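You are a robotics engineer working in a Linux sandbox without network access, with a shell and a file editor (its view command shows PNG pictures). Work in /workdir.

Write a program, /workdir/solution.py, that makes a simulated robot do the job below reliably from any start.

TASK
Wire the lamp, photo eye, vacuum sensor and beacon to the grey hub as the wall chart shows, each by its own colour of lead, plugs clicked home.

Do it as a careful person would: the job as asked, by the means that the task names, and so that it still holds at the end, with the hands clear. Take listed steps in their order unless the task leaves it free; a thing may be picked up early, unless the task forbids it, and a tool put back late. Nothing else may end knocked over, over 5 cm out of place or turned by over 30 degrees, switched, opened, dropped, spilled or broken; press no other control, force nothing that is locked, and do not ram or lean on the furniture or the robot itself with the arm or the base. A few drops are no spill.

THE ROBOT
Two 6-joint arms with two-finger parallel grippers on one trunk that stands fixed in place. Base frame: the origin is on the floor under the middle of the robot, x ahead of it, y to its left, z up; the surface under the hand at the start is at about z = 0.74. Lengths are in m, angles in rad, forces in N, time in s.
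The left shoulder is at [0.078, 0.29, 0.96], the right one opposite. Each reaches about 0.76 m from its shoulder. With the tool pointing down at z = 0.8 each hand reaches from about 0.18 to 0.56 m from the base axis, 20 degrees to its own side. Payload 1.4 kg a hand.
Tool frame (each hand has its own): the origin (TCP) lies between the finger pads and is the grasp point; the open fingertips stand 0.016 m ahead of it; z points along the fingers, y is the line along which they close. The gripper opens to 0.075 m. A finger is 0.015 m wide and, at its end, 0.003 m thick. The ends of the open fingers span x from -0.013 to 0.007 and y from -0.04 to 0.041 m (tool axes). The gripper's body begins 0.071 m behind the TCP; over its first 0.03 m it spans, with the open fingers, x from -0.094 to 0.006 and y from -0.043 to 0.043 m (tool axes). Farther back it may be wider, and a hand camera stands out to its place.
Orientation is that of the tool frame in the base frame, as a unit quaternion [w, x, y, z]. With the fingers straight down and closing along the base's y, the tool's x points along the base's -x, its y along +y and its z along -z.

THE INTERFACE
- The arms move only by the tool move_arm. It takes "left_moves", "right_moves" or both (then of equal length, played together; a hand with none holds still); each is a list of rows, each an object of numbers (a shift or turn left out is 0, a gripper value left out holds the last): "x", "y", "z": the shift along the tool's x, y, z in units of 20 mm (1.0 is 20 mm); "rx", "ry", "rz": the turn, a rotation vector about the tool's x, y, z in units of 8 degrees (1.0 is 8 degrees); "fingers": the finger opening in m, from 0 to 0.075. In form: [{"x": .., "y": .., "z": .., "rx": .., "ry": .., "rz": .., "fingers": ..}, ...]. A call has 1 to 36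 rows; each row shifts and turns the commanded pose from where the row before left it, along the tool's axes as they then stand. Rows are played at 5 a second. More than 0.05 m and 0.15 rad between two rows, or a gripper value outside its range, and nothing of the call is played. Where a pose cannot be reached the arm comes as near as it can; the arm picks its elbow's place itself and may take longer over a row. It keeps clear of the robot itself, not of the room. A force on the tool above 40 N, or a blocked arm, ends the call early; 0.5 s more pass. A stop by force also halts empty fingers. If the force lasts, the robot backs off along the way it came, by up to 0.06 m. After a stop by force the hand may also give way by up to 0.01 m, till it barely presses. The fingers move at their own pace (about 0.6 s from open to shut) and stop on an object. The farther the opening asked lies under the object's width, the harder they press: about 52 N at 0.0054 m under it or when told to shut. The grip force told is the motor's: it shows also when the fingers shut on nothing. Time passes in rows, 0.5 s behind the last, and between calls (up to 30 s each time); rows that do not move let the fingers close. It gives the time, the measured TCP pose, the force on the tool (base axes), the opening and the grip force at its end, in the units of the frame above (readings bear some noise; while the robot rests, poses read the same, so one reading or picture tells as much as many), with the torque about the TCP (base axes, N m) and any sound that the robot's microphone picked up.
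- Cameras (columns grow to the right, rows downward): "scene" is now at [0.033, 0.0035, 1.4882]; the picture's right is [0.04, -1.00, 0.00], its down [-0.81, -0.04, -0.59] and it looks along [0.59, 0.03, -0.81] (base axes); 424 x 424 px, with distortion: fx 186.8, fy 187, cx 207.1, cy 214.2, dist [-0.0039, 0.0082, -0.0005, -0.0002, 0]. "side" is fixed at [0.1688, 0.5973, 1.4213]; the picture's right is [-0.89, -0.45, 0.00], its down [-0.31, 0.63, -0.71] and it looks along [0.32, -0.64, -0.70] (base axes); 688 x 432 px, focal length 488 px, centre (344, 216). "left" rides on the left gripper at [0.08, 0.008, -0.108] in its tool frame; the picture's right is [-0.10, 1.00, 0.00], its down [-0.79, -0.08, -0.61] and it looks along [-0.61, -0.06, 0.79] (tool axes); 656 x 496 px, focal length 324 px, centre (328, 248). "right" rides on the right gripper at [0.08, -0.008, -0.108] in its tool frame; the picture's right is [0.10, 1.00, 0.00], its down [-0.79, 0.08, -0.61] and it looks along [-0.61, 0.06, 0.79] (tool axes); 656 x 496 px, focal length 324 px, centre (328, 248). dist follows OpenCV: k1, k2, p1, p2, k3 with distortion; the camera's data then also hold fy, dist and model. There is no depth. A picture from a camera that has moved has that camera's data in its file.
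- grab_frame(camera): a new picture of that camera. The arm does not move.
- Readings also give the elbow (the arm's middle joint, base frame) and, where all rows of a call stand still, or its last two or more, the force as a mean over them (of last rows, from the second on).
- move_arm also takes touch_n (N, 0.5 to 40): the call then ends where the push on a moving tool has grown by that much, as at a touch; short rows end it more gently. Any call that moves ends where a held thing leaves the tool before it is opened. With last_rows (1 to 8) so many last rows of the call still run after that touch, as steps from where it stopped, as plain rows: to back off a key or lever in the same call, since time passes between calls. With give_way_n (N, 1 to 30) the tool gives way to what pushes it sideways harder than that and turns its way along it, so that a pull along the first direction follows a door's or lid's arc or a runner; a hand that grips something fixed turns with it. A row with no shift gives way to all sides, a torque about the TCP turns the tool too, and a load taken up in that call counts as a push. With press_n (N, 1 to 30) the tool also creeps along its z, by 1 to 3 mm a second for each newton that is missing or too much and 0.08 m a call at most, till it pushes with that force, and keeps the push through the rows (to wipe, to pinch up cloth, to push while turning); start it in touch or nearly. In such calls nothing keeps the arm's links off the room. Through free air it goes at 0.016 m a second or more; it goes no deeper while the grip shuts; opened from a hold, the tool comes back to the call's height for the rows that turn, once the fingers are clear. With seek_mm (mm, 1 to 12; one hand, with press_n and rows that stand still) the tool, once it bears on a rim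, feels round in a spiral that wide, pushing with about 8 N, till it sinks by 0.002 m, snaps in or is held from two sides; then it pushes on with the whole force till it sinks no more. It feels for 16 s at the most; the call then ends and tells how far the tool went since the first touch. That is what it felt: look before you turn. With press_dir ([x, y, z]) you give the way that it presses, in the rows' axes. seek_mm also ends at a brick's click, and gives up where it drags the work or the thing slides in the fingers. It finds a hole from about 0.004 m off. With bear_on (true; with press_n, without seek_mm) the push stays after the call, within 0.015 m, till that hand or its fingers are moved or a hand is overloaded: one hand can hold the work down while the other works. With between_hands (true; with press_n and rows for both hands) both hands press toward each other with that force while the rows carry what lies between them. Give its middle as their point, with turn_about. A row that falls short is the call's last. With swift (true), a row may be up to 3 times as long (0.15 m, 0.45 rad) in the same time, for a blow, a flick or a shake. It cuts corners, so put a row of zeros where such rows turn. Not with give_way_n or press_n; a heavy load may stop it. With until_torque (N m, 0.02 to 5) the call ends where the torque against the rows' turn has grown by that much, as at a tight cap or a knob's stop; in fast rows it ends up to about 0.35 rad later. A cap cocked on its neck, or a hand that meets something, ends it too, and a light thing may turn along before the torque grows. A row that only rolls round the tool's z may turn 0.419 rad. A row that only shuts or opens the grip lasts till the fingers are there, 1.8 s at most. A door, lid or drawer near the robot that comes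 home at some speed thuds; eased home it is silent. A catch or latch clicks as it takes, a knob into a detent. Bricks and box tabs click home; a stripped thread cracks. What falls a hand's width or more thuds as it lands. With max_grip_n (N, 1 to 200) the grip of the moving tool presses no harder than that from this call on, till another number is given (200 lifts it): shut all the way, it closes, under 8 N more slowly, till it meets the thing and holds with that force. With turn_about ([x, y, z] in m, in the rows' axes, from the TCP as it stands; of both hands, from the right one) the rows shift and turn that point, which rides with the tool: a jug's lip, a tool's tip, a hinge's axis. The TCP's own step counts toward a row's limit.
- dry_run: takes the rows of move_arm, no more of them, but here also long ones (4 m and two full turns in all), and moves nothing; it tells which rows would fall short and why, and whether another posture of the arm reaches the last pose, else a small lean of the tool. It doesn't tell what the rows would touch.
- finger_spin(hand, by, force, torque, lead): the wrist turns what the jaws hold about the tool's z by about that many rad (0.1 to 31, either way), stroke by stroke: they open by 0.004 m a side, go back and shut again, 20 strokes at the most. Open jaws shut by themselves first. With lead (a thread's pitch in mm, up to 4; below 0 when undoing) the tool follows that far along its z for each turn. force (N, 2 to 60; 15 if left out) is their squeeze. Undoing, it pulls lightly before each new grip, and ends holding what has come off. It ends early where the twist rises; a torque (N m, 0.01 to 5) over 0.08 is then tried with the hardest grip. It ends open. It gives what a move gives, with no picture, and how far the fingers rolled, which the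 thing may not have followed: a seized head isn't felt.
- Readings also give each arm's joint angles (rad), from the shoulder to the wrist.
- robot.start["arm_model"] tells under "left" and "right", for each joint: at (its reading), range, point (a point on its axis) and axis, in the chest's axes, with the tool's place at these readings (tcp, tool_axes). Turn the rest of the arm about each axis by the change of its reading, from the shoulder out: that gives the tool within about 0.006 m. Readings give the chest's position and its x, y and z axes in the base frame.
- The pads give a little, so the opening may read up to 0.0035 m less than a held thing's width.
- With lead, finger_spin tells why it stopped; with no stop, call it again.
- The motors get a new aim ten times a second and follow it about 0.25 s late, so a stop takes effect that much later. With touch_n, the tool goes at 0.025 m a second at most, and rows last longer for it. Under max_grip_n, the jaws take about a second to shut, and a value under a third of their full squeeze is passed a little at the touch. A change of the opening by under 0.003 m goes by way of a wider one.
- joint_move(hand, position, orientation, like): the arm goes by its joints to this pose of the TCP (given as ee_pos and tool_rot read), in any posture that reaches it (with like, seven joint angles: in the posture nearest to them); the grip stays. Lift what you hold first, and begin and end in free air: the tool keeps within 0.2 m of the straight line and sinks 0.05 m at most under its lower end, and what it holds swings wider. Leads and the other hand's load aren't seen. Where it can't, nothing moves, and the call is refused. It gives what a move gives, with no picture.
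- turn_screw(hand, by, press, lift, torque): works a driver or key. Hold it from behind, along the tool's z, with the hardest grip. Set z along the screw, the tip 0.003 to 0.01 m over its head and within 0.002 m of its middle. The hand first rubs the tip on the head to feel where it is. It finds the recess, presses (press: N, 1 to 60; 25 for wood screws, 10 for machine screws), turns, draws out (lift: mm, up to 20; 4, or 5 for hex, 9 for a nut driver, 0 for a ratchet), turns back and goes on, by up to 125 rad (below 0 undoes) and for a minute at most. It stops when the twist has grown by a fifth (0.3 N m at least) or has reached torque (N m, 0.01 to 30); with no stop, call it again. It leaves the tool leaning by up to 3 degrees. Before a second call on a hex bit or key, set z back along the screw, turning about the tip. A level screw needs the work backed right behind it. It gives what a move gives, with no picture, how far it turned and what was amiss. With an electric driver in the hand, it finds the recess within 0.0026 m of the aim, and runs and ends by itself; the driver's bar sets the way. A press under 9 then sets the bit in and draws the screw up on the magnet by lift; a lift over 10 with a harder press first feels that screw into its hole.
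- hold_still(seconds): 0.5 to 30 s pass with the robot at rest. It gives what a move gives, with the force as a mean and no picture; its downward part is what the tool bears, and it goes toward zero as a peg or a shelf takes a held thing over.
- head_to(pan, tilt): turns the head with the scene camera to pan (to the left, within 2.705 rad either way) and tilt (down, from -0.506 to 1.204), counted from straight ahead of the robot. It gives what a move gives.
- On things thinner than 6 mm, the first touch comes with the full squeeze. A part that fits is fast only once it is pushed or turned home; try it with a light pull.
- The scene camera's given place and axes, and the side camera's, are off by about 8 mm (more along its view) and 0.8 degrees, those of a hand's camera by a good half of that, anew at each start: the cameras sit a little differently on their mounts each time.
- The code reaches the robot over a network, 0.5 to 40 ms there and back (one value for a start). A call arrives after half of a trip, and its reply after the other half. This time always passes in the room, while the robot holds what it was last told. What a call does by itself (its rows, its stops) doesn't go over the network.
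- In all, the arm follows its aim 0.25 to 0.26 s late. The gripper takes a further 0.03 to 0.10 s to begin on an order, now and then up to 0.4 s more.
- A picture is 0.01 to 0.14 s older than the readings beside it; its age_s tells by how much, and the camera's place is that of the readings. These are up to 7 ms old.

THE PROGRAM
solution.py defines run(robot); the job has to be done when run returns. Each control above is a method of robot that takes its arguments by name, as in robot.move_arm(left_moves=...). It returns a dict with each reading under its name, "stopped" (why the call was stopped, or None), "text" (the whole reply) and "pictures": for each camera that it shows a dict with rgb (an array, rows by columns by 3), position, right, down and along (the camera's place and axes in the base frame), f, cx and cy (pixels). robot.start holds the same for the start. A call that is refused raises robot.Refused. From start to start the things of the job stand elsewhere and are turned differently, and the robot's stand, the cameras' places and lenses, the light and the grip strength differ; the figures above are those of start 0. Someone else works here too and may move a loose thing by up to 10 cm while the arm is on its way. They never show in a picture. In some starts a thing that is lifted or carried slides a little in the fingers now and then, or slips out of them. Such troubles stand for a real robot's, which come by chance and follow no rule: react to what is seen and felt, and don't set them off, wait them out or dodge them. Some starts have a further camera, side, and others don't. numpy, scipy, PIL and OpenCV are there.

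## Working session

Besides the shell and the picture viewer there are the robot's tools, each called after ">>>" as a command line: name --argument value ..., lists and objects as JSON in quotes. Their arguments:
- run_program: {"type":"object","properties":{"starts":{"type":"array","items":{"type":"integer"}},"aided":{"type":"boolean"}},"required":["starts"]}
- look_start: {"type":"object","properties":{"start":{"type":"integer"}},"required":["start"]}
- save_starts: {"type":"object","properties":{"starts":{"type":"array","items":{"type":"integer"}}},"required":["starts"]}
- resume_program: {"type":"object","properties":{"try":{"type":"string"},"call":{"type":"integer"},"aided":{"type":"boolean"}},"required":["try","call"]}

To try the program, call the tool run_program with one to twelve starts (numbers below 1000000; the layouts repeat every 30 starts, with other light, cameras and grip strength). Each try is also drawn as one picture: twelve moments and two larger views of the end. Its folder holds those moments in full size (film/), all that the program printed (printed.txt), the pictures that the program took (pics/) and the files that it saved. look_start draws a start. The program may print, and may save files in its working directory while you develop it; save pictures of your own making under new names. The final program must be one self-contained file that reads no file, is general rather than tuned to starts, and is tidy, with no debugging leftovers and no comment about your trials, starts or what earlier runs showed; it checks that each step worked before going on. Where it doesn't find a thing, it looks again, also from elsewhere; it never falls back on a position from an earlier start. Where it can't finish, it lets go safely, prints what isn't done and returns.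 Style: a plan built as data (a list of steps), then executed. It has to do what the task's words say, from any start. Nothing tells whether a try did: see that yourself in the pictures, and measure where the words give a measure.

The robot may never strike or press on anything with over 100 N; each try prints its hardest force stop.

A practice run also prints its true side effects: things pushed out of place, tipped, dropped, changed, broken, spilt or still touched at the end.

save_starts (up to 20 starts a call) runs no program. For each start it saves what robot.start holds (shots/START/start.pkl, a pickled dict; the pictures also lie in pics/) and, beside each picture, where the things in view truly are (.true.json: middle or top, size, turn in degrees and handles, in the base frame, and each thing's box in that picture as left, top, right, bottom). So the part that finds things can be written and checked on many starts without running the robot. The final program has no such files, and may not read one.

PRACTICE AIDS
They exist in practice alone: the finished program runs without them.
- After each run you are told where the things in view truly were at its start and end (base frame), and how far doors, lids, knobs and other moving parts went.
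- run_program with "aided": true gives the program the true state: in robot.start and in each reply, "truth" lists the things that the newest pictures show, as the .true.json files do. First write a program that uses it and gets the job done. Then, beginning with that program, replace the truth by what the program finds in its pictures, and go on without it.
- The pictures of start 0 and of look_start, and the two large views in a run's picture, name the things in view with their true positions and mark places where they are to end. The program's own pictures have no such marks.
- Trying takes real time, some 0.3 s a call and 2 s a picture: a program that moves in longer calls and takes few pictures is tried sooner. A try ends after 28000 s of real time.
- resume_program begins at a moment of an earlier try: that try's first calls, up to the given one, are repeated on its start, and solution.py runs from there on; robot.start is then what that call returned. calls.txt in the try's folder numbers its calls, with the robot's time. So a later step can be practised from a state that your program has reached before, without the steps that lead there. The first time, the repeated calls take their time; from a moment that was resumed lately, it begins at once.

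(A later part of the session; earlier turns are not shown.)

```bash
cd /workdir; cat src/c_world.py src/d_arm.py
```

```text
# ---------------------------------------------------------------- the bench

# The bolted row, from the hub's middle: each socket's offset along y and its height over the table.
ROW = {"lamp": (0.3, 0.04), "eye": (0.185, 0.04), "X1": (0.075, 0.0325), "X2": (0.025, 0.0325),
       "X3": (-0.025, 0.0325), "X4": (-0.075, 0.0325), "vacuum": (-0.19, 0.0365), "beacon": (-0.307, 0.0305)}
# How far the housing under a socket reaches to the right and to the left.
HOUSINGS = {"lamp": (0.04, 0.04), "eye": (0.023, 0.023), "X2": (0.126, 0.076), "vacuum": (0.034, 0.034),
            "beacon": (0.086, 0.036)}
TOWER = np.array([-0.012, -0.055, 0.0])
WALL_BEHIND, EDGE_BEFORE = 0.305, 0.07
PLATFORM_EDGE = np.array([0.158, 0.0, 0.85])
PLATFORM = ([-0.3, -0.445, 0.785], PLATFORM_EDGE + [0.005, 0.445, 0.008])
HEAD_POLE = ([-0.1, -0.07, 0.8], [0.08, 0.07, 1.7])
TRAVEL_FLOOR, OVER_LEADS = 0.8, 0.87
LEAD_REACH, LOOP_LENGTH = 0.29, 0.37


class Calibration:
    """Estimates the sockets' places together with each arm's errors from sightings of the rings.

    An arm has six joint offsets, six sags under load, a shift of its tool and a turn of its camera.
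    """

    ARM_MEAN = np.r_[[0] * 9, [0.01] * 3, [0] * 6]
    ARM_SPREAD = np.r_[[0.035] * 6, 1e-5, 0.002, 0.003, 0.01, 0.015, 0.03, [0.0015] * 3, [0.003] * 3]
    JOINT_PLAY, PIXEL_NOISE = 0.0025, 0.4
    PART = {"left": slice(0, 18), "right": slice(18, 36)}

    def __init__(self):
        row = np.array([[0.33, 0.04 + y, TABLE + z] for y, z in ROW.values()])
        swing = np.cross(UP, row - row.mean(0)).ravel()
        self.spread = np.diag(np.r_[self.ARM_SPREAD, self.ARM_SPREAD, [0.002, 0.002, 0.0015] * len(ROW)] ** 2)
        self.spread[36:, 36:] += np.tile(np.diag([0.12, 0.1, 0.001]) ** 2, (len(ROW), len(ROW)))
        self.spread[36:, 36:] += 0.02 ** 2 * np.outer(swing, swing)
        self.prior = np.r_[self.ARM_MEAN, self.ARM_MEAN, row.ravel()]
        self.prior_weight = np.linalg.inv(self.spread)
        self.state = self.prior.copy()
        self.mounts = {hand: nominal_mount(hand) for hand in SIDE}
        self.sightings = []

    @property
    def sockets(self):
        return dict(zip(ROW, self.state[36:].reshape(-1, 3)))

    def joint_error(self, hand, q):
        errors = self.state[self.PART[hand]]
        return errors[:6] + errors[6:12] * gravity_torque(hand, q)

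    def tool_shift(self, hand):
        return self.state[self.PART[hand]][12:15]

    def poses(self, hand, q, state):
        """The true poses of the tool and its camera at these joint readings."""
        errors = state[..., self.PART[hand]]
        p, R = forward(hand, q + errors[..., :6] + errors[..., 6:12] * gravity_torque(hand, q))
        p, carrier = p + apply(R, errors[..., 12:15]), R @ turn(errors[..., 15:])
        return (p, R), (p + carrier @ self.mounts[hand][0], carrier @ self.mounts[hand][1])

    def predict(self, hand, q, focal):
        """Where the rings show from the picture's middle, how that varies with the state, and its noise."""
        states = self.state + 1e-6 * np.eye(len(self.state) + 1, len(self.state), -1)
        place, axes = self.poses(hand, q, states)[1]
        local = (states[:, 36:].reshape(len(states), -1, 3) - place[:, None]) @ axes
        pixels = (focal * local[..., :2] / np.maximum(local[..., 2:], 0.02)).reshape(len(states), -1)
        J = (pixels[1:] - pixels[0]).T / 1e-6
        play = self.JOINT_PLAY * J[:, self.PART[hand]][:, :6]
        return pixels[0], J, play @ play.T + self.PIXEL_NOISE ** 2 * np.eye(len(J))

    def match(self, hand, q, view):
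        """Tell which ring in the picture is which socket; empty unless one reading is clearly the best."""
        spots = ring_spots(view) - view.middle
        expected, J, noise = self.predict(hand, q, view.focal)
        spread = J @ self.spread @ J.T + noise
        spread += np.diag(2 + 5e-4 * np.diag(spread))

        def surprise(pairs):
            rows = pixel_rows(pairs)
            miss = spots[list(pairs.values())].ravel() - expected[rows]
            return miss @ np.linalg.solve(spread[np.ix_(rows, rows)], miss)

        near = np.flatnonzero(norm(expected.reshape(-1, 2)) < 2 * view.focal)
        options = [pair for pair in itertools.product(near, range(len(spots))) if surprise(dict([pair])) < 16]
        readings = []
        for seed in options:
            pairs = dict([seed])
            while more := [{**pairs, k: j} for k, j in options if k not in pairs and j not in pairs.values()]:
                grown = min(more, key=surprise)
                if surprise(grown) > surprise(pairs) + 14:
                    break
                pairs = grown
            readings.append((12 * len(pairs) - surprise(pairs), pairs))
        merit, best = max(readings, key=lambda reading: reading[0], default=(0, {}))
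        rival = max((other for other, pairs in readings if not pairs.items() & best.items()), default=0)
        return {k: spots[j] for k, j in best.items()} if len(best) >= 3 and merit > rival + 7 else {}

    def add(self, hand, q, focal, rings):
        self.sightings.append((hand, q, focal, pixel_rows(rings), np.ravel(list(rings.values()))))
        for _ in range(4 if len(self.sightings) < 25 else 1):
            weight, pull = self.prior_weight.copy(), self.prior_weight @ (self.prior - self.state)
            for *shot, rows, seen in self.sightings:
                expected, J, noise = self.predict(*shot)
                miss, trust = seen - expected[rows], np.linalg.inv(noise[np.ix_(rows, rows)])
                trust /= np.sqrt(1 + miss @ trust @ miss / (3 * len(rows)))
                weight += J[rows].T @ trust @ J[rows]
                pull += J[rows].T @ trust @ miss
            self.spread = np.linalg.inv(weight)
            self.state = self.state + self.spread @ pull


def pixel_rows(rings):
    return [2 * ring + k for ring in rings for k in (0, 1)]


@dataclass
class Bench:
    """What is known of the bench: the row, the plugs that stand in it, and what was last seen and heard."""
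    calibration: Calibration = field(default_factory=Calibration)
    chart: dict = field(default_factory=dict)
    plugged: dict = field(default_factory=dict)
    lying: list = field(default_factory=list)
    views: list = field(default_factory=list)
    heard: set = field(default_factory=set)

    @property
    def sockets(self):
        return self.calibration.sockets

    @property
    def hub(self):
        return (self.sockets["X2"] + self.sockets["X3"]) / 2

    @property
    def standoff(self):
        """How far the row is from the robot's platform."""
        return self.hub[0] - PLATFORM_EDGE[0]

    @property
    def cramped(self):
        """Whether a loop of lead that falls toward the robot can come to rest on it."""
        return self.standoff < LOOP_LENGTH / 2

    def partner(self, name):
        """The socket that this one is to be wired to."""
        return next(end for ends in self.chart.values() if name in ends for end in ends if end != name)

    def housing_distance(self, points, names=HOUSINGS):
        return np.minimum.reduce([box_distance(points - self.sockets[name], [-0.047, -HOUSINGS[name][0], -0.1],
                                               [0.023, HOUSINGS[name][1], 0]) for name in names])

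    def tower_distance(self, points):
        foot = self.sockets["beacon"] + TOWER
        return segment_distance(points, foot, foot + 0.065 * UP) - 0.018

    def plugged_distance(self, points, height=0.04):
        gaps = [segment_distance(points, self.sockets[name], self.sockets[name] + height * UP) for name in self.plugged]
        return np.minimum.reduce(gaps + [np.ones(points.shape[:-1])]) - BODY_RADIUS

    def distance(self, points, travelling=False):
        """How far points are from all that is fixed, the table aside. Travel also keeps over the leads."""
        gaps = [box_distance(points, *PLATFORM), box_distance(points, *HEAD_POLE)]
        gaps += [segment_distance(points - arm_base(hand), -0.11 * UP, 0.03 * UP) - 0.064 for hand in SIDE]
        if not self.calibration.sightings:
            return np.minimum.reduce(gaps + [points[..., 2] - 0.85, 0.51 - points[..., 0], 0.46 - points[..., 1]])
        gaps += [self.hub[0] + WALL_BEHIND - points[..., 0], self.hub[1] + 0.52 - points[..., 1],
                 self.tower_distance(points)]
        if travelling:
            return np.minimum.reduce(gaps + [points[..., 2] - TRAVEL_FLOOR, self.plugged_distance(points, 0.05) - 0.023])
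        return np.minimum.reduce(gaps + [self.housing_distance(points), self.plugged_distance(points)])

    def in_the_open(self, view, places):
        """Whether places are on the table, with nothing coloured that is fixed between them and the camera."""
        sight = places[:, None] + unit(view.place - places)[:, None] * np.arange(-0.01, 0.2, 0.005)[:, None]
        gaps = [self.housing_distance(sight, ("lamp", "eye", "vacuum")) + 0.003,
                self.tower_distance(sight), self.plugged_distance(sight) - 0.003]
        on_table = box_distance((places - self.hub)[:, :2], [-EDGE_BEFORE, -0.58], [WALL_BEHIND + 0.01, 0.47]) < 0
        return on_table & (np.minimum.reduce(gaps).min(1) > 0)

    def plug_places(self, view, colour):
        places = thick_places(view, colour)
        return places[self.in_the_open(view, places)]

    def note(self, view):
        """Bring what is known of the loose plugs up to date, and give those that this view shows."""
        self.views = self.views[-11:] + [view]
        seen = [plug for colour in COLOURS for plug in find_lying(view, colour, self.plug_places(view, colour))]
        kept = [old for old in self.lying if all(norm(old.centre - new.centre) > 0.012 for new in seen)
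                and self.covered(old.centre + 0.004 * CIRCLE, [old.colour]).any()]
        self.lying = []
        for colour in COLOURS:
            loose = 2 - list(self.plugged.values()).count(colour)
            self.lying += [plug for plug in seen + kept if plug.colour == colour][:loose]
        return seen

    def covered(self, points, colours=COLOURS):
        """Whether a lead lay at each of these points when it was last in sight."""
        answer = np.zeros(points.shape[:-1], bool)
        for view in self.views:
            pixels = view.project(points)
            shown = (sample(view.free, pixels, 0) > 0) & (unit(view.place - points)[..., 2] > 0.5)
            answer = np.where(shown, sum(sample(view.mask[colour], pixels, 0) for colour in colours) > 0, answer)
        return answer

    def lying_distance(self, points, apart_from):
        """How far points are from the loose plugs, save the one at the given place."""
        gaps = [segment_distance(points, plug.centre - 0.009 * plug.axis, plug.centre + 0.02 * plug.axis)
                for plug in self.lying if norm(plug.centre - apart_from) > 0.006]
        return np.minimum.reduce(gaps + [np.ones(points.shape[:-1])]) - BODY_RADIUS

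    def within_reach(self, colour, centres, axes):
        """Whether the lead is long enough for its loose plug to be at these poses."""
        fixed = [self.sockets[name] + 0.08 * UP for name, lead in self.plugged.items() if lead == colour]
        return norm(centres - 0.06 * axes - fixed[0]) < LEAD_REACH if fixed else np.ones(centres.shape[:-1], bool)


# ---------------------------------------------------------------- the arms

STIFFNESS = np.array([75.0, 75.0, 75.0, 20.0, 20.0, 8.0])
FRICTION = np.array([0.002, 0.008, 0.004, 0.002, 0.002, 0.003])
ROW_SHIFT, ROW_TURN, MOST_ROWS = 0.02, np.radians(8), 36
GRIP_RANGE = (0.0105, 0.015)
CLEAR_SIGHT = unit(np.array([-0.33, 0.0, 0.944]))


class Arm:
    """One arm. Poses and joint angles are true ones unless they are called readings or aims."""

    def __init__(self, robot, hand, bench):
        self.robot, self.hand, self.bench = robot, hand, bench
        self.calibration = bench.calibration
        self.reply = robot.start
        self.aim = self.reading()
        self.wound = np.zeros(6)
        self.other = None
        self.held = self.gripped = None
        self.setbacks, self.dice = 0, np.random.default_rng(0)

    def reading(self):
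        w, x, y, z = self.reply[f"{self.hand}_tool_rot"]
        return np.array(self.reply[f"{self.hand}_ee_pos"]), Rotation.from_quat([x, y, z, w]).as_matrix()

    @property
    def width(self):
        return self.reply[f"{self.hand}_width"]

    @property
    def force(self):
        return np.array(self.reply.get(f"{self.hand}_mean force", self.reply[f"{self.hand}_force"]))

    @property
    def lag(self):
        return norm(self.aim[0] - self.reading()[0])

    @property
    def pose(self):
        return self.calibration.poses(self.hand, inverse(self.hand, *self.reading()), self.calibration.state)[0]

    @property
    def joints(self):
        return self.joints_for(*self.pose)

    def joints_for(self, p, R):
        return inverse(self.hand, p - R @ self.calibration.tool_shift(self.hand), R)

    def aim_for(self, q):
        return forward(self.hand, q - self.calibration.joint_error(self.hand, q))

    def margin(self, q):
        offsets = self.calibration.state[Calibration.PART[self.hand]][:6]
        return np.minimum(joint_margin(q), joint_margin(q - offsets))

    def effort(self, q):
        """A cost for postures: the way there, joints near their limits, a straight elbow, and variety after setbacks."""
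        margin = self.margin(q)
        cost = 0.15 * norm(q - self.joints) + 3 * np.maximum(0.25 - margin, 0) + 3 * np.maximum(0.9 - q[..., 2], 0)
        return np.where(margin > 0.07, cost + 0.3 * min(self.setbacks, 4) * self.dice.random(cost.shape), np.inf)

    def room(self, q, width, travelling=False):
        """The gap between each ball of the arm and what stands round it."""
        return self.bench.distance(arm_balls(self.hand, q, width), travelling) - BALL_RADII

    def travel_gap(self, q, width):
        mine, theirs = arm_balls(self.hand, q, width), arm_balls(self.other.hand, self.other.joints, self.other.width)
        return np.minimum(self.bench.distance(mine, True) - BALL_RADII, gaps_between(mine, theirs)).min(-1)

    def listen(self, reply):
        for line in reply["text"].splitlines():
            self.bench.heard |= {sound for sound in ("snap", "pop") if line.startswith("heard") and sound in line}
        return reply

    def play(self, aims, width=None, rest=0):
        """Send the tool through these aims, one to a row."""
        aims = [self.aim, *aims]
        aims += aims[-1:] * rest
        for first in range(0, len(aims) - 1, MOST_ROWS):
            p, R = map(np.array, zip(*aims[first:first + MOST_ROWS + 1]))
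            back = np.swapaxes(R[:-1], 1, 2)
            steps = np.c_[apply(back, np.diff(p, axis=0)) / ROW_SHIFT, rotvec(back @ R[1:]) / ROW_TURN].round(9)
            rows = [dict(zip(("x", "y", "z", "rx", "ry", "rz"), step)) for step in steps.tolist()]
            if width is not None:
                rows[0]["fingers"] = float(width)
            try:
                self.reply = self.other.reply = self.listen(self.robot.move_arm(**{f"{self.hand}_moves": rows}))
            except self.robot.Refused as refusal:
                raise Setback(str(refusal)) from refusal
            if self.reply["stopped"]:
                self.aim = self.reading()
                raise Setback(self.reply["stopped"])
            if short := re.search(r"row (\d+):.*?short by ([\d.]+) m", self.reply["text"]):
                row = int(short[1])
                self.aim = p[row] - float(short[2]) * unit(p[row] - p[row - 1]), R[row]
                raise OutOfReach(f"the {self.hand} arm cannot go on")
            self.aim = p[-1], R[-1]
            for step in np.diff(inverse(self.hand, p, R), axis=0):
                self.wound = np.clip(self.wound + step, -FRICTION, FRICTION)

    def follow(self, path, step, width=None, rest=0):
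        """Play a dense path of aims in rows no longer than `step`."""
        p, R = path
        turns = norm(rotvec(np.swapaxes(R[:-1], 1, 2) @ R[1:]))
        length = np.cumsum(np.maximum(norm(np.diff(p, axis=0)) / step, turns / 0.12))
        marks = np.linspace(0, length[-1], int(length[-1]) + 2)[1:-1]
        self.play([(p[i], R[i]) for i in [*np.searchsorted(length, marks) + 1, -1]], width, rest)

    def aim_at(self, p, R, step=0.012, width=None, rest=0):
        share = np.linspace(0, 1, 300)[:, None]
        before, axes = self.aim
        self.follow((before + share * (p - before), axes @ turn(share * rotvec(axes.T @ R))), step, width, rest)

    def slide(self, p, R, step=0.012, width=None, rest=0):
        """Move the tool in a straight line."""
        self.aim_at(*self.aim_for(self.joints_for(p, R)), step, width, rest)

    def shift(self, offset, step=0.012, rest=0):
        self.aim_at(self.aim[0] + offset, self.aim[1], step, rest=rest)

    def draw(self, poses, most_lag):
        """Slide through these poses until the hand is held back sideways, and tell how many it has got to."""
        for count, pose in enumerate(poses):
            self.slide(*pose)
            if norm((self.aim[0] - self.reading()[0]) * [1, 1, 0.5]) > most_lag:
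                return count
        return len(poses)

    def settle(self, p, R, tolerance, way, slack, steps=6):
        """Lead the aim on until the soft joints have brought the tool to this pose, within `slack` along the way."""
        wanted, axes = self.aim_for(self.joints_for(p, R))
        force = self.force
        for _ in range(steps):
            at, turned = self.reading()
            miss, twist = wanted - at, rotvec(axes @ turned.T)
            miss -= way * (miss @ way if abs(miss @ way) < slack else np.copysign(slack / 2, miss @ way))
            if norm(miss) < tolerance and norm(twist) < 0.025:
                return
            step = inverse(self.hand, at + miss, turn(0.8 * twist) @ turned) - inverse(self.hand, at, turned)
            unwinding = np.where(abs(step) > 0.002, np.copysign(FRICTION, step) - self.wound, 0)
            gain = 1.0 if norm(miss) > 0.006 else 0.85
            self.aim_at(*forward(self.hand, inverse(self.hand, *self.aim) + gain * step + unwinding), 0.008)
            if self.lag > 0.025 or norm(self.force - force) > 18:
                self.aim_at(*self.reading())
                raise Setback(f"the {self.hand} hand is held back")

    def route(self, goal, width):
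        """A path of joint angles that keeps clear: straight for the tool or the joints, bent aside if need be."""
        start = self.joints
        need = min(0.02, self.travel_gap(np.array([start, goal]), width).min() - 0.003)

        def path(straight, bend, count):
            share = np.linspace(0, 1, count)[:, None]
            p, R = forward(self.hand, start + share * (goal - start))
            p = p + straight * (p[0] + share * (p[-1] - p[0]) - p)
            return inverse(self.hand, p + np.minimum(1, 2 * np.sin(np.pi * share)) * bend, R)

        lowest = (arm_balls(self.hand, path(1, 0, 6)[1:-1], width)[..., 2] - BALL_RADII).min()
        lift = np.clip(OVER_LEADS - lowest, 0, min(0.06, 0.15 * norm(goal - start)))
        bends = np.transpose(grid([0, 0.05, -0.05, 0.11], [0, 0.08, -0.08], sorted({0, lift, 0.03, 0.07, 0.13})))
        least_margin = min(0.05, self.margin(np.array([start, goal])).min() - 0.01)
        for bend, straight in itertools.product(bends[np.argsort(norm(bends - lift * UP))], (1, 0.5, 0)):
            q = path(straight, bend, 40)
            if self.margin(q).min() > least_margin and self.travel_gap(q, width).min() > need:
                return path(straight, bend, 900)
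        raise Setback(f"no clear way for the {self.hand} arm")

    def travel(self, goal, width=None, rest=1):
        p, R = self.aim_for(self.route(goal, max(self.width, width or 0)))
        fade = np.linspace(1, 0, len(p))[:, None]
        path = p + fade * (self.aim[0] - p[0]), turn(fade * rotvec(self.aim[1] @ R[0].T)) @ R
        self.follow(path, 0.025 if self.held else 0.038, width, rest)
        if self.lag > 0.025:
            self.follow((path[0][::-1], path[1][::-1]), 0.025, rest=2)
            if self.lag > 0.02 and norm(self.force) < 6:
                self.aim = self.reading()
            raise Setback(f"the {self.hand} hand is held back")

    def grip(self, width):
        self.play([], width, rest=3)

    def take(self, plug):
        """Close on a plug that is at this pose, and tell whether the fingers hold just that."""
        local = plug.seen_from(*self.pose)
        self.grip(0)
        if GRIP_RANGE[0] < self.width < GRIP_RANGE[1]:
            self.held = self.gripped = Plug(plug.colour, local.centre * [1, 0, 1], unit(local.axis * [1, 0, 1]))
        return self.held is not None

    def check_held(self, view):
        """Measure how the plug sits between the fingers: about as it was gripped, unless it has clearly slid."""
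        if self.width < GRIP_RANGE[0]:
            raise Setback("the plug has left the fingers")
        p, R = view.tool
        slide, sink, tip = grid(np.arange(-9, 10) * 0.0015, np.arange(-4, 5) * 0.0015, np.arange(-8, 9) * 0.08)
        tipped = turn(np.outer(tip, [0, 1, 0]))
        axes = tipped @ self.gripped.axis
        centres = PAD + tipped @ (self.gripped.centre - PAD) + slide[:, None] * axes + sink[:, None] * np.cross(axes, [0, 1, 0])
        scores = plug_scores(view, self.held.colour, p + centres @ R.T, axes @ R.T, 0.0011)
        scores -= 5 * abs(slide) + 15 * abs(sink) + 0.3 * abs(tip)
        near, far = (Plug(self.held.colour, centres[k], axes[k]).moved(p, R)
                     for k in (np.argmax(scores - (tip != 0) - (abs(slide) > 0.005)), scores.argmax()))
        plug, share = fit_plug(view, near, self.gripped.moved(p, R), R, [0.0015, 0.0003, 0.0015], [0.02, 0.006, 0.02])
        if share < 0.85:
            slid, better = fit_plug(view, far, far, R, [0.0015, 0.0003, 0.0015], [0.08, 0.006, 0.08])
            end_on = slid.axis @ unit(slid.centre - view.place) > 0.975
            if better > max(share + 0.15, 0.7 if share < 0.5 else 0.88) and not end_on:
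                plug, share, self.gripped = slid, better, slid.seen_from(p, R)
        if share > 0.5:
            self.held = plug.seen_from(p, R)

    def park(self, lift=0):
        place = np.array([0.28 + lift / 2, -0.35 * SIDE[self.hand], 0.98 + lift])
        goal = inverse(self.hand, place, turn([0, -6 * lift, 0]) @ FINGERS_DOWN)
        if norm(goal - self.joints) > 0.2:
            self.travel(goal, rest=0)

    def exert(self, force, point):
        """Aim so that the joints' springs push with this force at a point of the held plug."""
        q = inverse(self.hand, *self.reading())
        p, R, points, axes = chain(self.hand, q)
        torque = np.cross(axes, p + R @ point - points) @ force
        with suppress(OutOfReach):
            self.aim_at(*forward(self.hand, np.clip(q + torque / STIFFNESS, JOINT_LOW, JOINT_HIGH)), 0.007, rest=2)

    def picture(self):
        return self.listen(self.robot.grab_frame(camera=self.hand))["pictures"][self.hand]

    def look(self, learn=False):
        """Take a picture; with `learn`, the rings in it first improve the calibration."""
        picture, calibration = self.picture(), self.calibration
        place, axes = nominal_mount(self.hand)
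        R = picture_axes(picture) @ axes.T
        q = inverse(self.hand, picture["position"] - R @ place, R)
        tool, camera = calibration.poses(self.hand, q, calibration.state)
        view = View(picture, *camera)
        view.hide_hand(*tool, self.width)

        def add(rings):
            calibration.add(self.hand, q, view.focal, rings)
            view.tool, (view.place, view.axes) = calibration.poses(self.hand, q, calibration.state)

        if learn and self.sighting_count() < 5:
            if not (rings := calibration.match(self.hand, q, view)):
                return view
            add(rings)
            calibration.sightings.pop()
        if learn:
            found = [find_ring(view, socket, 0.008) for socket in calibration.sockets.values()]
            if rings := {k: view.project(ring) - view.middle for k, ring in enumerate(found) if ring is not None}:
                add(rings)
        return view

    def sighting_count(self):
        return sum(sighting[0] == self.hand for sighting in self.calibration.sightings)

    def viewpoints(self, target, distances, leans):
        """Postures in the clear from which the camera sees the target, and how far each leans."""
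        distance, lean, toward, roll = grid(distances, leans, np.arange(8) * np.pi / 4, np.arange(12) * np.pi / 6)
        level = turn([0, np.arcsin(-CLEAR_SIGHT[0]), 0]) @ FINGERS_DOWN
        R = turn(heading(toward) * lean[:, None]) @ turn(roll[:, None] * UP) @ level
        p = target - distance[:, None] * (R @ CLEAR_SIGHT) - R @ nominal_mount(self.hand)[0]
        q = self.joints_for(p, R)
        good = np.flatnonzero((self.margin(q) > 0.12) & ((lean > 0) | (toward == 0)))
        good = good[self.travel_gap(q[good], OPEN) > (0.025 if self.sighting_count() > 3 else 0.045)]
        if not len(good):
            raise Setback(f"the {self.hand} camera cannot get a view")
        return q[good], lean[good]

    def best_viewpoint(self, target, distance, like=None):
        """The cost and the posture for looking down on a place, if wanted with tool axes like the given ones."""
        q, lean = self.viewpoints(target, [distance, distance + 0.04], [0, 0.2, 0.4, 0.65])
        cost = self.effort(q) + 2 * lean + 2 * lean ** 2
        if like is not None:
            cost += 1.2 * norm(rotvec(like.T @ forward(self.hand, q)[1]))
        return cost.min(), q[cost.argmin()]

    def look_at(self, target, distance, like=None):
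        self.other.park()
        self.travel(self.best_viewpoint(target, distance, like)[1], OPEN)
        return self.look(learn=True)
```

```bash
cd /workdir; cat dev/twin.py; cat dev/hook.py; cat dev/resume.py; cat dev/mkres.py; cat dev/build.sh; ls runs | tail -20
```

```text
"""kinematic twin: the real Wiring logic, ideal arms and eyes, one modelled lead"""
from rod import *
import sol,sys,io,contextlib,time
from lay import layout
from types import SimpleNamespace as NS
ENS=[dict(f=.0032,k=.026,pw=.22,mu=.4,tw=2.1,stub=.02,N=16,hp=3.4),dict(f=.0022,k=.022,pw=.18,mu=.75,tw=.8,stub=.01,N=16,hp=3.2),
     dict(f=.006,k=.028,pw=.08,mu=.5,tw=2.9,stub=.01,N=16,hp=3.3),dict(f=.0012,k=.023,pw=.1,mu=.78,tw=.9,stub=.02,N=16,hp=3.3)]
CH={'red':('X2','lamp'),'yellow':('X1','eye'),'green':('X3','beacon'),'blue':('X4','vacuum')}
class Fake:
    Refused=ValueError
    def __init__(s,lay,col,par):
        L=layout(lay); m=np.mean([l for p,l in L.values()],0); s.hub=np.maximum(m[:2]-[.16,.015],[.206+.002*(lay%10),-1]); s.col=col
        P,l=L[col]; ax=unit((P.mean(0)-l)*[1,1,0]); s.side=np.sign(np.cross(-ax,P[1]-P[0])[2]); s.rod=Rod(P[0],ax,s.side,**par)
        s.T={h:(np.array([.28,-.35*SIDE[h],.98]),FINGERS_DOWN) for h in SIDE}; s.w={h:OPEN for h in SIDE}; s.hold={}; s.seated={}; s.n=0; s.S=0; s.log=[]; s.snaps=[]; s.start=s.reply()
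    def reply(s):
        r=dict(text='',stopped=None,time=s.n)
        for h,(p,R) in s.T.items(): r.update({h+'_ee_pos':p,h+'_tool_rot':np.roll(Rotation.from_matrix(R).as_quat(),1),h+'_width':s.w[h],h+'_force':[0,0,0]})
        return r
    def plug(s,e): c,R=s.rod.plug(e); return Plug(s.col,c,R[:,2])
    def nearest(s,p): return min((0,1),key=lambda e:norm(s.plug(e).centre-p))
    def move_arm(s,**k):
        (key,rows),=k.items(); h=key[:-6]; s.n+=1
        if s.n>500: raise RuntimeError('too long')
        for r in rows:
            p,R=s.T[h]
            if 'fingers' in r:
                s.w[h]=r['fingers']
                if r['fingers']<.005:
                    e=s.nearest(p+R@PAD)
                    if not s.hold: a=s.plug(e).axis; s.ac=np.cross(UP,a); s.y0=s.yaw=np.degrees(np.arctan2(a[1],a[0]))+180
                    if norm(s.plug(e).centre-p-R@PAD)<.024: s.hold[h]=e; s.w[h]=.013; s.rod.fix[e]=s.rod.plug(e); s.snap('grip '+h[0])
                elif h in s.hold:
                    e=s.hold.pop(h)
                    if e not in s.hold.values() and e not in s.seated:
                        s.rod.fix.pop(e)
                        for _ in range(15): s.rod.step(world(s.b))
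            s.T[h]=p+R@[r[c]*.02 for c in 'xyz'],R@turn(np.array([r['r'+c] for c in 'xyz'])*ROW_TURN)
            if h in s.hold and s.hold[h] not in s.seated:
                carry(s.rod,s.hold[h],s.b,[(p,R),s.T[h]]); s.ac=s.T[h][1]@R.T@s.ac; s.yaw+=(np.degrees(np.arctan2(s.ac[1],s.ac[0]))+270-s.yaw)%360-180
            elif not s.hold and s.seated and min(norm(s.plug(e).centre-p) for e in s.seated)<.08 and s.w[h]<.04:
                for t in np.linspace(0,1,7)[1:]: s.rod.step(world(s.b,(p+t*(s.T[h][0]-p),R)))
        return s.reply()
    def snap(s,tag): s.snaps.append((tag,s.rod.P,[s.T[h] for h in s.hold]))
F=[None]
def look(a,learn=False): return NS(tool=a.pose)
def note(b,v):
    f=F[0]; b.lying=[f.plug(e) for e in (0,1) if e not in f.seated and e not in f.hold.values()]
    b.lying=[p for p in b.lying if p.centre[2]<.755]
    if not f.seated and f.first is not None: return [b.lying[f.first]]
    return b.lying
def push_home(j,arm,ring):
    f=F[0]; e=f.hold[arm.hand]; j.bench.heard.add('snap'); name=min(ROW,key=lambda n:norm(j.bench.sockets[n]-ring)); f.seated[e]=name; sg=np.sign(ROW[j.bench.partner(name)][0]-ROW[name][0])
    n=-f.side*f.rod.R[-e][:,1]; R=arm.pose[1]
    f.S+=sg*f.yaw; f.log.append('%d%s>%-6s a%3.0f %3.0f>%4.0f c%3.0f'%(e,arm.hand[0],name,np.degrees(held_angle(arm.held)),f.y0,f.yaw,np.degrees(np.arctan2(R[1,0],R[0,0]))%360)); f.snap('seat'); return True
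def drag(j,c): raise RuntimeError('drag')
Arm.look=look; Arm.check_held=lambda a,v:setattr(a,'held',F[0].plug(F[0].hold[a.hand]).seen_from(*a.pose)); Bench.note=note; Bench.plug_places=lambda *a:[]
Arm.sighting_count=lambda s:10; Wiring.push_home=push_home; Wiring.drag=drag; Wiring.search=lambda j,c:note(j.bench,0)
Arm.settle=lambda a,p,R,*x,**k:a.slide(p,R); Arm.look_at=lambda a,*x:look(a)
sol.track_plug=lambda v,e,*a:(F[0].plug(F[0].nearest(e.centre)),1); sol.find_ring=lambda v,g,s:g
_tr=Arm.travel
def travel(a,*x,**k):
    _tr(a,*x,**k)
    if a.held: F[0].snap('go')
Arm.travel=travel
class Stop(Exception): pass
_seat=Wiring.seat
def seat(j,*a):
    if F[0].seated and F[0].stop: F[0].stop=False; raise Stop
    return _seat(j,*a)
Wiring.seat=seat
import pickle
CACHE=[None]
def sim(lay,col,par,first=None,plugged=()):
    out=io.StringIO(); fn='/tmp/tw_%s_%d_%s_%d.pkl'%(CACHE[0],lay,col,par)
    if CACHE[0] and os.path.exists(fn): f,j=pickle.load(open(fn,'rb')); F[0]=f; b=j.bench; f.snaps=f.snaps[-1:]
    else:
        f=F[0]=Fake(lay,col,ENS[par]); f.first=first; f.stop=bool(CACHE[0]); j=Wiring(f); f.b=b=j.bench; c=b.calibration; c.state[:36]=0; c.sightings=[1]; b.chart=CH
        S=c.state[36:].reshape(-1,3); S[:,:2]+=f.hub-b.hub[:2]; b.plugged={n:k for k in plugged for n in CH[k]}
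        for _ in range(5): f.rod.step(world(b))
        note(b,0)
    with contextlib.redirect_stdout(out):
        try:
            try: j.connect(col,*CH[col])
            except Stop: pickle.dump((f,j),open(fn,'wb')); j.connect(col,*CH[col])
        except RuntimeError as e: print(e)
    for _ in range(60): f.rod.step(world(b))
    f.snap('end'); P=f.rod.SUB@f.rod.P; gap=box_distance(P,[-.3,-.445,.785],[.158,.445,.85]).min(); Q=f.rod.P
    return NS(S=f.S,lay=lay,col=col,par=par,hub=b.hub,gap=gap,done=len(f.seated)==2,apex=Q[len(Q)//2]-b.hub,near=P[:,0].min()-b.hub[0],snaps=f.snaps,
        text='%2d %-6s p%d x %.3f %s S%4.0f| apex %3.0f z %3.0f near %3.0f gap %3.0f n%d %s'%(lay,col,par,b.hub[0],' | '.join(f.log),f.S,100*(Q[len(Q)//2,0]-b.hub[0]),100*(Q[len(Q)//2,2]-b.hub[2]),100*(P[:,0].min()-b.hub[0]),1000*gap,f.n,out.getvalue().replace('setback: ','').replace('\n',';')[:90]))
X0=dict(sol.SPLAYS); LAY=(1,11,17,29,7,3,26,4,21,6,12,5)
def trial(cols,quiet=2,rep=1,cache=None,**k):
    CACHE[0]=cache
    sol.SPLAYS.update(X0); sol.SPLAYS.update(k)
    return many([(l,c,(i+j)%4) for c in cols for j in range(rep) for i,l in enumerate(LAY)],quiet)
SHORT,LONG=('yellow','blue'),('red','green')
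def _s(a): return sim(*a)
def many(A,quiet=False):
    from multiprocessing import Pool
    with Pool(2) as p: R=p.map(_s,A,1)
    for r in R:
        if not quiet or quiet==1 and (not r.done or r.near<-.03): print(r.text)
    print(*[k+'='+str(v) for k,v in sol.SPLAYS.items() if v!=X0[k]],*['%s %d undone %d side %d touch %d apex %.0f;'%(c,len(X),sum(not r.done for r in X),sum(r.done and r.near<-.03 for r in X),sum(r.done and r.gap<.005 for r in X),100*np.mean([r.apex[0] for r in X if r.done])) for c in CH if (X:=[r for r in R if r.col==c])],flush=True)
    return R
def plot(R,cols=None):
    rows=[]
    for r in R:
        ims=[]; yc=r.hub[1]+(.1 if r.col in('red','yellow') else -.08)
        u=lambda p:np.int32(np.round(np.stack([130-(p[...,1]-yc)*400,150-(p[...,0]-r.hub[0])*400],-1)))
        for tag,P,T in r.snaps:
            im=np.full((200,260,3),255,np.uint8); im[u(PLATFORM_EDGE)[1]:]=200; im[0]=im[:,0]=0
            for y,_ in ROW.values(): cv2.circle(im,tuple(u(r.hub+[0,y,0]).tolist()),3,(150,150,150),1)
            U=u(P)
            for i in np.argsort(P[1:,2]+P[:-1,2]): z=np.clip((P[i,2]-.74)/.15,0,1); cv2.line(im,tuple(U[i].tolist()),tuple(U[i+1].tolist()),(int(255*(1-z)),0,int(255*z)),4 if i in(0,len(P)-2) else 2)
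            for p,Q in T: cv2.polylines(im,[u(np.array([p,p-.1*Q[:,2],p-.1*Q[:,2]+.06*Q[:,0]]))],False,(0,160,0),1)
            cv2.putText(im,tag,(3,14),0,.5,(0,0,0)); ims.append(im)
        rows.append(ims)
    n=cols or max(map(len,rows)); L=[]
    for ims in rows:
        ims=ims+[ims[0]*0]*(-len(ims)%n); L+=[np.hstack(ims[i:i+n]) for i in range(0,len(ims),n)]
    cv2.imwrite('/tmp/m.png',np.vstack(L))
if __name__=='__main__': exec(sys.argv[1])


# ======== dev hooks
import sys, time, traceback, functools, pickle
np.set_printoptions(precision=4, suppress=True, linewidth=200)
sys.stdout=open('log.txt','w',buffering=1)
G={'truth':None,'n':0,'t':0,'t0':time.time(),'depth':0}
WR=open('wrench.txt','w',buffering=1)
def L(*a): print('%4d %5.0f %5.0f '%(G['n'],G['t'],time.time()-G['t0'])+'  '*G['depth'],*a)
def mm(v): return np.round(np.asarray(v)*1000,1)
def fmt(a):
    if isinstance(a,Arm): return a.hand
    if isinstance(a,(str,dict)): return str(a)
    if isinstance(a,(float,np.floating)): return '%.3f'%a
    if isinstance(a,np.ndarray) and a.size<7: return str(a.round(3))
    return '.'
def trace(cls,name):
    f=getattr(cls,name)
    def g(self,*a,**k):
        L('>',name,*map(fmt,a)); G['depth']+=1
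        try: return f(self,*a,**k)
        finally: G['depth']-=1
    setattr(cls,name,g)
for n in 'find_row calibrate pick put_down pass_over seat let_go connect search drag inspect read_chart recover press_again tidy swing_away'.split():
    if hasattr(Wiring,n): trace(Wiring,n)
def after(obj,name,cb):
    isd=isinstance(obj,dict); f=obj[name] if isd else getattr(obj,name)
    def g(*a,**k):
        r=f(*a,**k); cb(r,*a,**k); return r
    if isd: obj[name]=g
    else: setattr(obj,name,g)
def terr(plug):
    T=[t for t in G['truth'] or [] if t['name']==plug.colour+' plug']
    if not T: return ''
    c=plug.centre+0.003*plug.axis; t=min(T,key=lambda t:norm(c-t['centre']))
    return 'err %s tilt %.0f/%s'%(mm(c-t['centre']).round(),np.degrees(np.arccos(-plug.axis[2])),t.get('tilt'))
def draw(view,plug,tag,ok=True):
    im=view.rgb.copy(); u=view.project(plug.centre).round().astype(int); o=np.clip(u-70,0,[656-140,496-140]); im=cv2.resize(im[o[1]:o[1]+140,o[0]:o[0]+140],None,fx=3,fy=3,interpolation=cv2.INTER_CUBIC)
    for a in list(plug_outline(view,plug.centre,plug.axis)[0])+[view.project(plug.centre+PIN_END*plug.axis)]: cv2.circle(im,tuple(np.round((a-o)*3+1).astype(int).tolist()),2,(255,255,255) if ok else (255,0,255),-1)
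    cv2.putText(im,'%d %s'%(G['n'],tag),(4,16),0,.5,(255,255,255)); cv2.imwrite('d%04d_%s.jpg'%(G['n'],tag),im[:,:,::-1])
def cb_fit(r,view,start,prior,frame,ps,as_):
    if start is not prior or as_[0]<.2:
        G['fit']=r; draw(view,r[0],'fit',r[1]>.45); L('fit share %.2f'%r[1],'moved',mm(r[0].centre-prior.centre),terr(r[0]),'SLID' if start is prior else '')
        pickle.dump(('fit',G['n'],prior.__dict__,r[0].__dict__,r[1]),PK); PK.flush()
after(globals(),'fit_plug',cb_fit)
PK=open('views.pkl','wb')
def cb_look(v,a,learn=False): pickle.dump(('view',G['n'],a.hand,v.place,v.axes,v.tool,a.width,G['truth'],a.calibration.state,dict(a.bench.plugged)),PK); PK.flush()
after(Arm,'look',cb_look)
after(globals(),'fit_mount',lambda r,h,s:L('mount',mm(r[0][0]-nominal_mount(h)[0]),'share %.2f'%r[1]))
after(Arm,'check_held',lambda r,arm,v:L('held',arm.hand,'a %.1f s %.1f off %.1f w %.1f'%(np.degrees(held_angle(arm.held)),1000*(PAD-arm.held.centre)@arm.held.axis,1000*np.cross(arm.held.axis,PAD-arm.held.centre)[1],arm.width*1000)))
def cb_ly(r,s,v):
    if G.get('col'): L('seen',''.join(p.colour[0] for p in r),*['%s yaw %.0f %s'%(p.centre.round(3),np.degrees(np.arctan2(p.axis[1],p.axis[0])),terr(p)) for p in r if p.colour==G['col']])
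after(Bench,'note',cb_ly)
_hov=Wiring.hover
def hov(g): L('grasp',g.arm.hand,'cost %.1f s %.1f open %.0f a %.0f roll %.0f'%(g.cost,g.along*1000,g.opening*1000,np.degrees(g.angle),np.degrees(g.roll)),g.plug.centre.round(3)); _hov(g)
Wiring.hover=staticmethod(hov)
after(Wiring,'read_chart',lambda r,s:L('chart',s.bench.chart))
_adv=Wiring.advance
def adv(s,c,*a): G['col']=c; return _adv(s,c,*a)
Wiring.advance=adv
after(Arm,'exert',lambda r,a,f,p:L('exert',f[2].round(1),'F',a.force.round(1),'pin',mm(a.pose[0]+a.pose[1]@p-min(a.bench.sockets.values(),key=lambda s:norm(s-a.pose[0]))),'tilt %.1f'%np.degrees(np.arccos(-(a.pose[1]@a.held.axis)[2]))))
after(Arm,'grip',lambda r,a,w:L('grip',a.hand,'w %.1f'%(a.width*1000),'F',a.force.round(1),'at',a.pose[0].round(3),'z',a.pose[1][:,2].round(2)) if w==0 else 0)
def cb_cal(r,s,h):
    c=s.bench.calibration; x=c.state[c.PART[h]]; L('cal',np.degrees(x[:6]).round(1),np.degrees(x[7:12]).round(2),mm(x[12:15]),np.degrees(x[15:]).round(2),'hub',s.bench.hub,[len(x[3])//2 for x in c.sightings])
after(Wiring,'calibrate',cb_cal)
def endaim(a,rows):
    p,R=a.aim
    for r in rows: p=p+R@np.array([r[c] for c in 'xyz'])*.02; R=R@turn(np.array([r['r'+c] for c in 'xyz'])*np.radians(8))
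    return p,R
CAP=1200
_set=Arm.settle; FR=FRICTION.copy(); ST=open('settle.txt','w',buffering=1)
def settle(a,p,R,tol,way,slack,steps=6):
    n=G['n']; m0=p-a.pose[0]; _set(a,p,R,tol,way,slack,steps); m=p-a.pose[0]
    print(n,G['n']-n,tol*1000+(steps%6)*10,mm(norm(m0)),mm(norm(m-way*(m@way))),mm(m@way),file=ST)
Arm.settle=settle
class Spy:
    def __init__(s,r): s.r=r; s.start=r.start; s.Refused=r.Refused
    def __getattr__(s,n):
        def f(**k):
            if G['n']>=CAP or time.time()-G['t0']>2700: raise KeyboardInterrupt
            r=getattr(s.r,n)(**k); G['n']+=1; G['t']=r.get('time',G['t'])
            if n=='grab_frame': G['truth']=r.get('truth')
            else:
                x=[l for l in r['text'].split('\n') if not l.startswith(('left_','right_','left joints','right joints','time','chest','head','stops so','hardest press'))]
                if x: L('TEXT',x)
                for a in G['job'].arms:
                    if a.hand+'_moves' in k: print(G['n'],SIDE[a.hand],*r[a.hand+'_joint angles'],*inverse(a.hand,*endaim(a,k[a.hand+'_moves'])).round(4),*r.get(a.hand+'_mean force',r[a.hand+'_force']),*r[a.hand+'_wrist_torque'],r[a.hand+'_width'],file=WR)
            return r
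        return f
after(Wiring,'__init__',lambda r,s,robot:G.update(job=s))
_run=run
def run(robot):
    try: _run(Spy(robot))
    except BaseException: traceback.print_exc(file=sys.stdout)
    L('END',G['job'].missing(),G['job'].bench.plugged); cb_cal(0,G['job'],'left'); cb_cal(0,G['job'],'right'); L(mm(np.array(list(G['job'].bench.sockets.values()))-G['job'].bench.hub).T)
after(Wiring,'loops_on_robot',lambda r,s:L('on robot',*[(c,mm(p).round()) for c,p in r]))
after(Arm,'draw',lambda r,a,pl,w=None:L('draw',mm(a.aim[0]-a.reading()[0]),a.hand,r,'of',len(pl),'at',a.pose[0].round(3),'x',a.pose[1][:,0].round(2),'F',a.force.round(1)))
def side():
    if 'side' in G['job'].arms[0].robot.start['pictures'] or G.get('side'):
        try: G['job'].arms[0].robot.grab_frame(camera='side')
        except Exception: pass
SIDEPICS=False
after(Wiring,'seat',lambda *a: SIDEPICS and side())


# ======== dev resume
def restore(robot):
    job=Wiring(robot); c=job.bench.calibration
    c.state=np.array(SAVED['state']); c.prior=c.state.copy(); c.spread=np.eye(len(c.state))*1e-7; c.prior_weight=np.linalg.inv(c.spread)
    c.mounts={h:(np.array(a),np.array(b)) for h,(a,b) in SAVED['mounts'].items()}
    q=inverse('left',np.array([.3,.1,.95]),FINGERS_DOWN); c.sightings=[('left',q,324,[4,5],c.predict('left',q,324)[0][4:6])]
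    Arm.sighting_count=lambda s:10
    job.bench.plugged=dict(SAVED['plugged']); job.bench.chart={'red':('X2','lamp'),'yellow':('X1','eye'),'green':('X3','beacon'),'blue':('X4','vacuum')}
    return job
def _run(robot):
    job=restore(robot); PLAN(job)
from vw import *
run,call=sys.argv[1],int(sys.argv[2]); R=[r for r in recs(run) if r[1]<=call]; M={}
for r in R:
    c=bench(r).calibration; car=r[5][1]@sol.turn(c.state[c.PART[r[2]]][15:]); M[r[2]]=((car.T@(r[3]-r[5][0])).tolist(),(car.T@r[4]).tolist())
open('/tmp/saved.py','w').write('\nSAVED=%r\n'%dict(state=R[-1][8].tolist(),mounts=M,plugged=R[-1][9])+'def PLAN(job): '+sys.argv[3]+'\n')
#!/bin/bash
cd /workdir; cat src/[a-y]_*.py > dev/sol.py
if [ "$1" = final ]; then cp dev/sol.py solution.py; elif [ -n "$1" ]; then cat dev/sol.py "$@" > solution.py; fi
014_start0
015_start1
016_start0
017_start34
018_start47
018_start58
019_start47
020_start47
021_start47
022_start47
023_start47
024_start47
025_start47
026_start47
027_start47
028_start47
029_start47
030_start61
030_start70
031_start61
```

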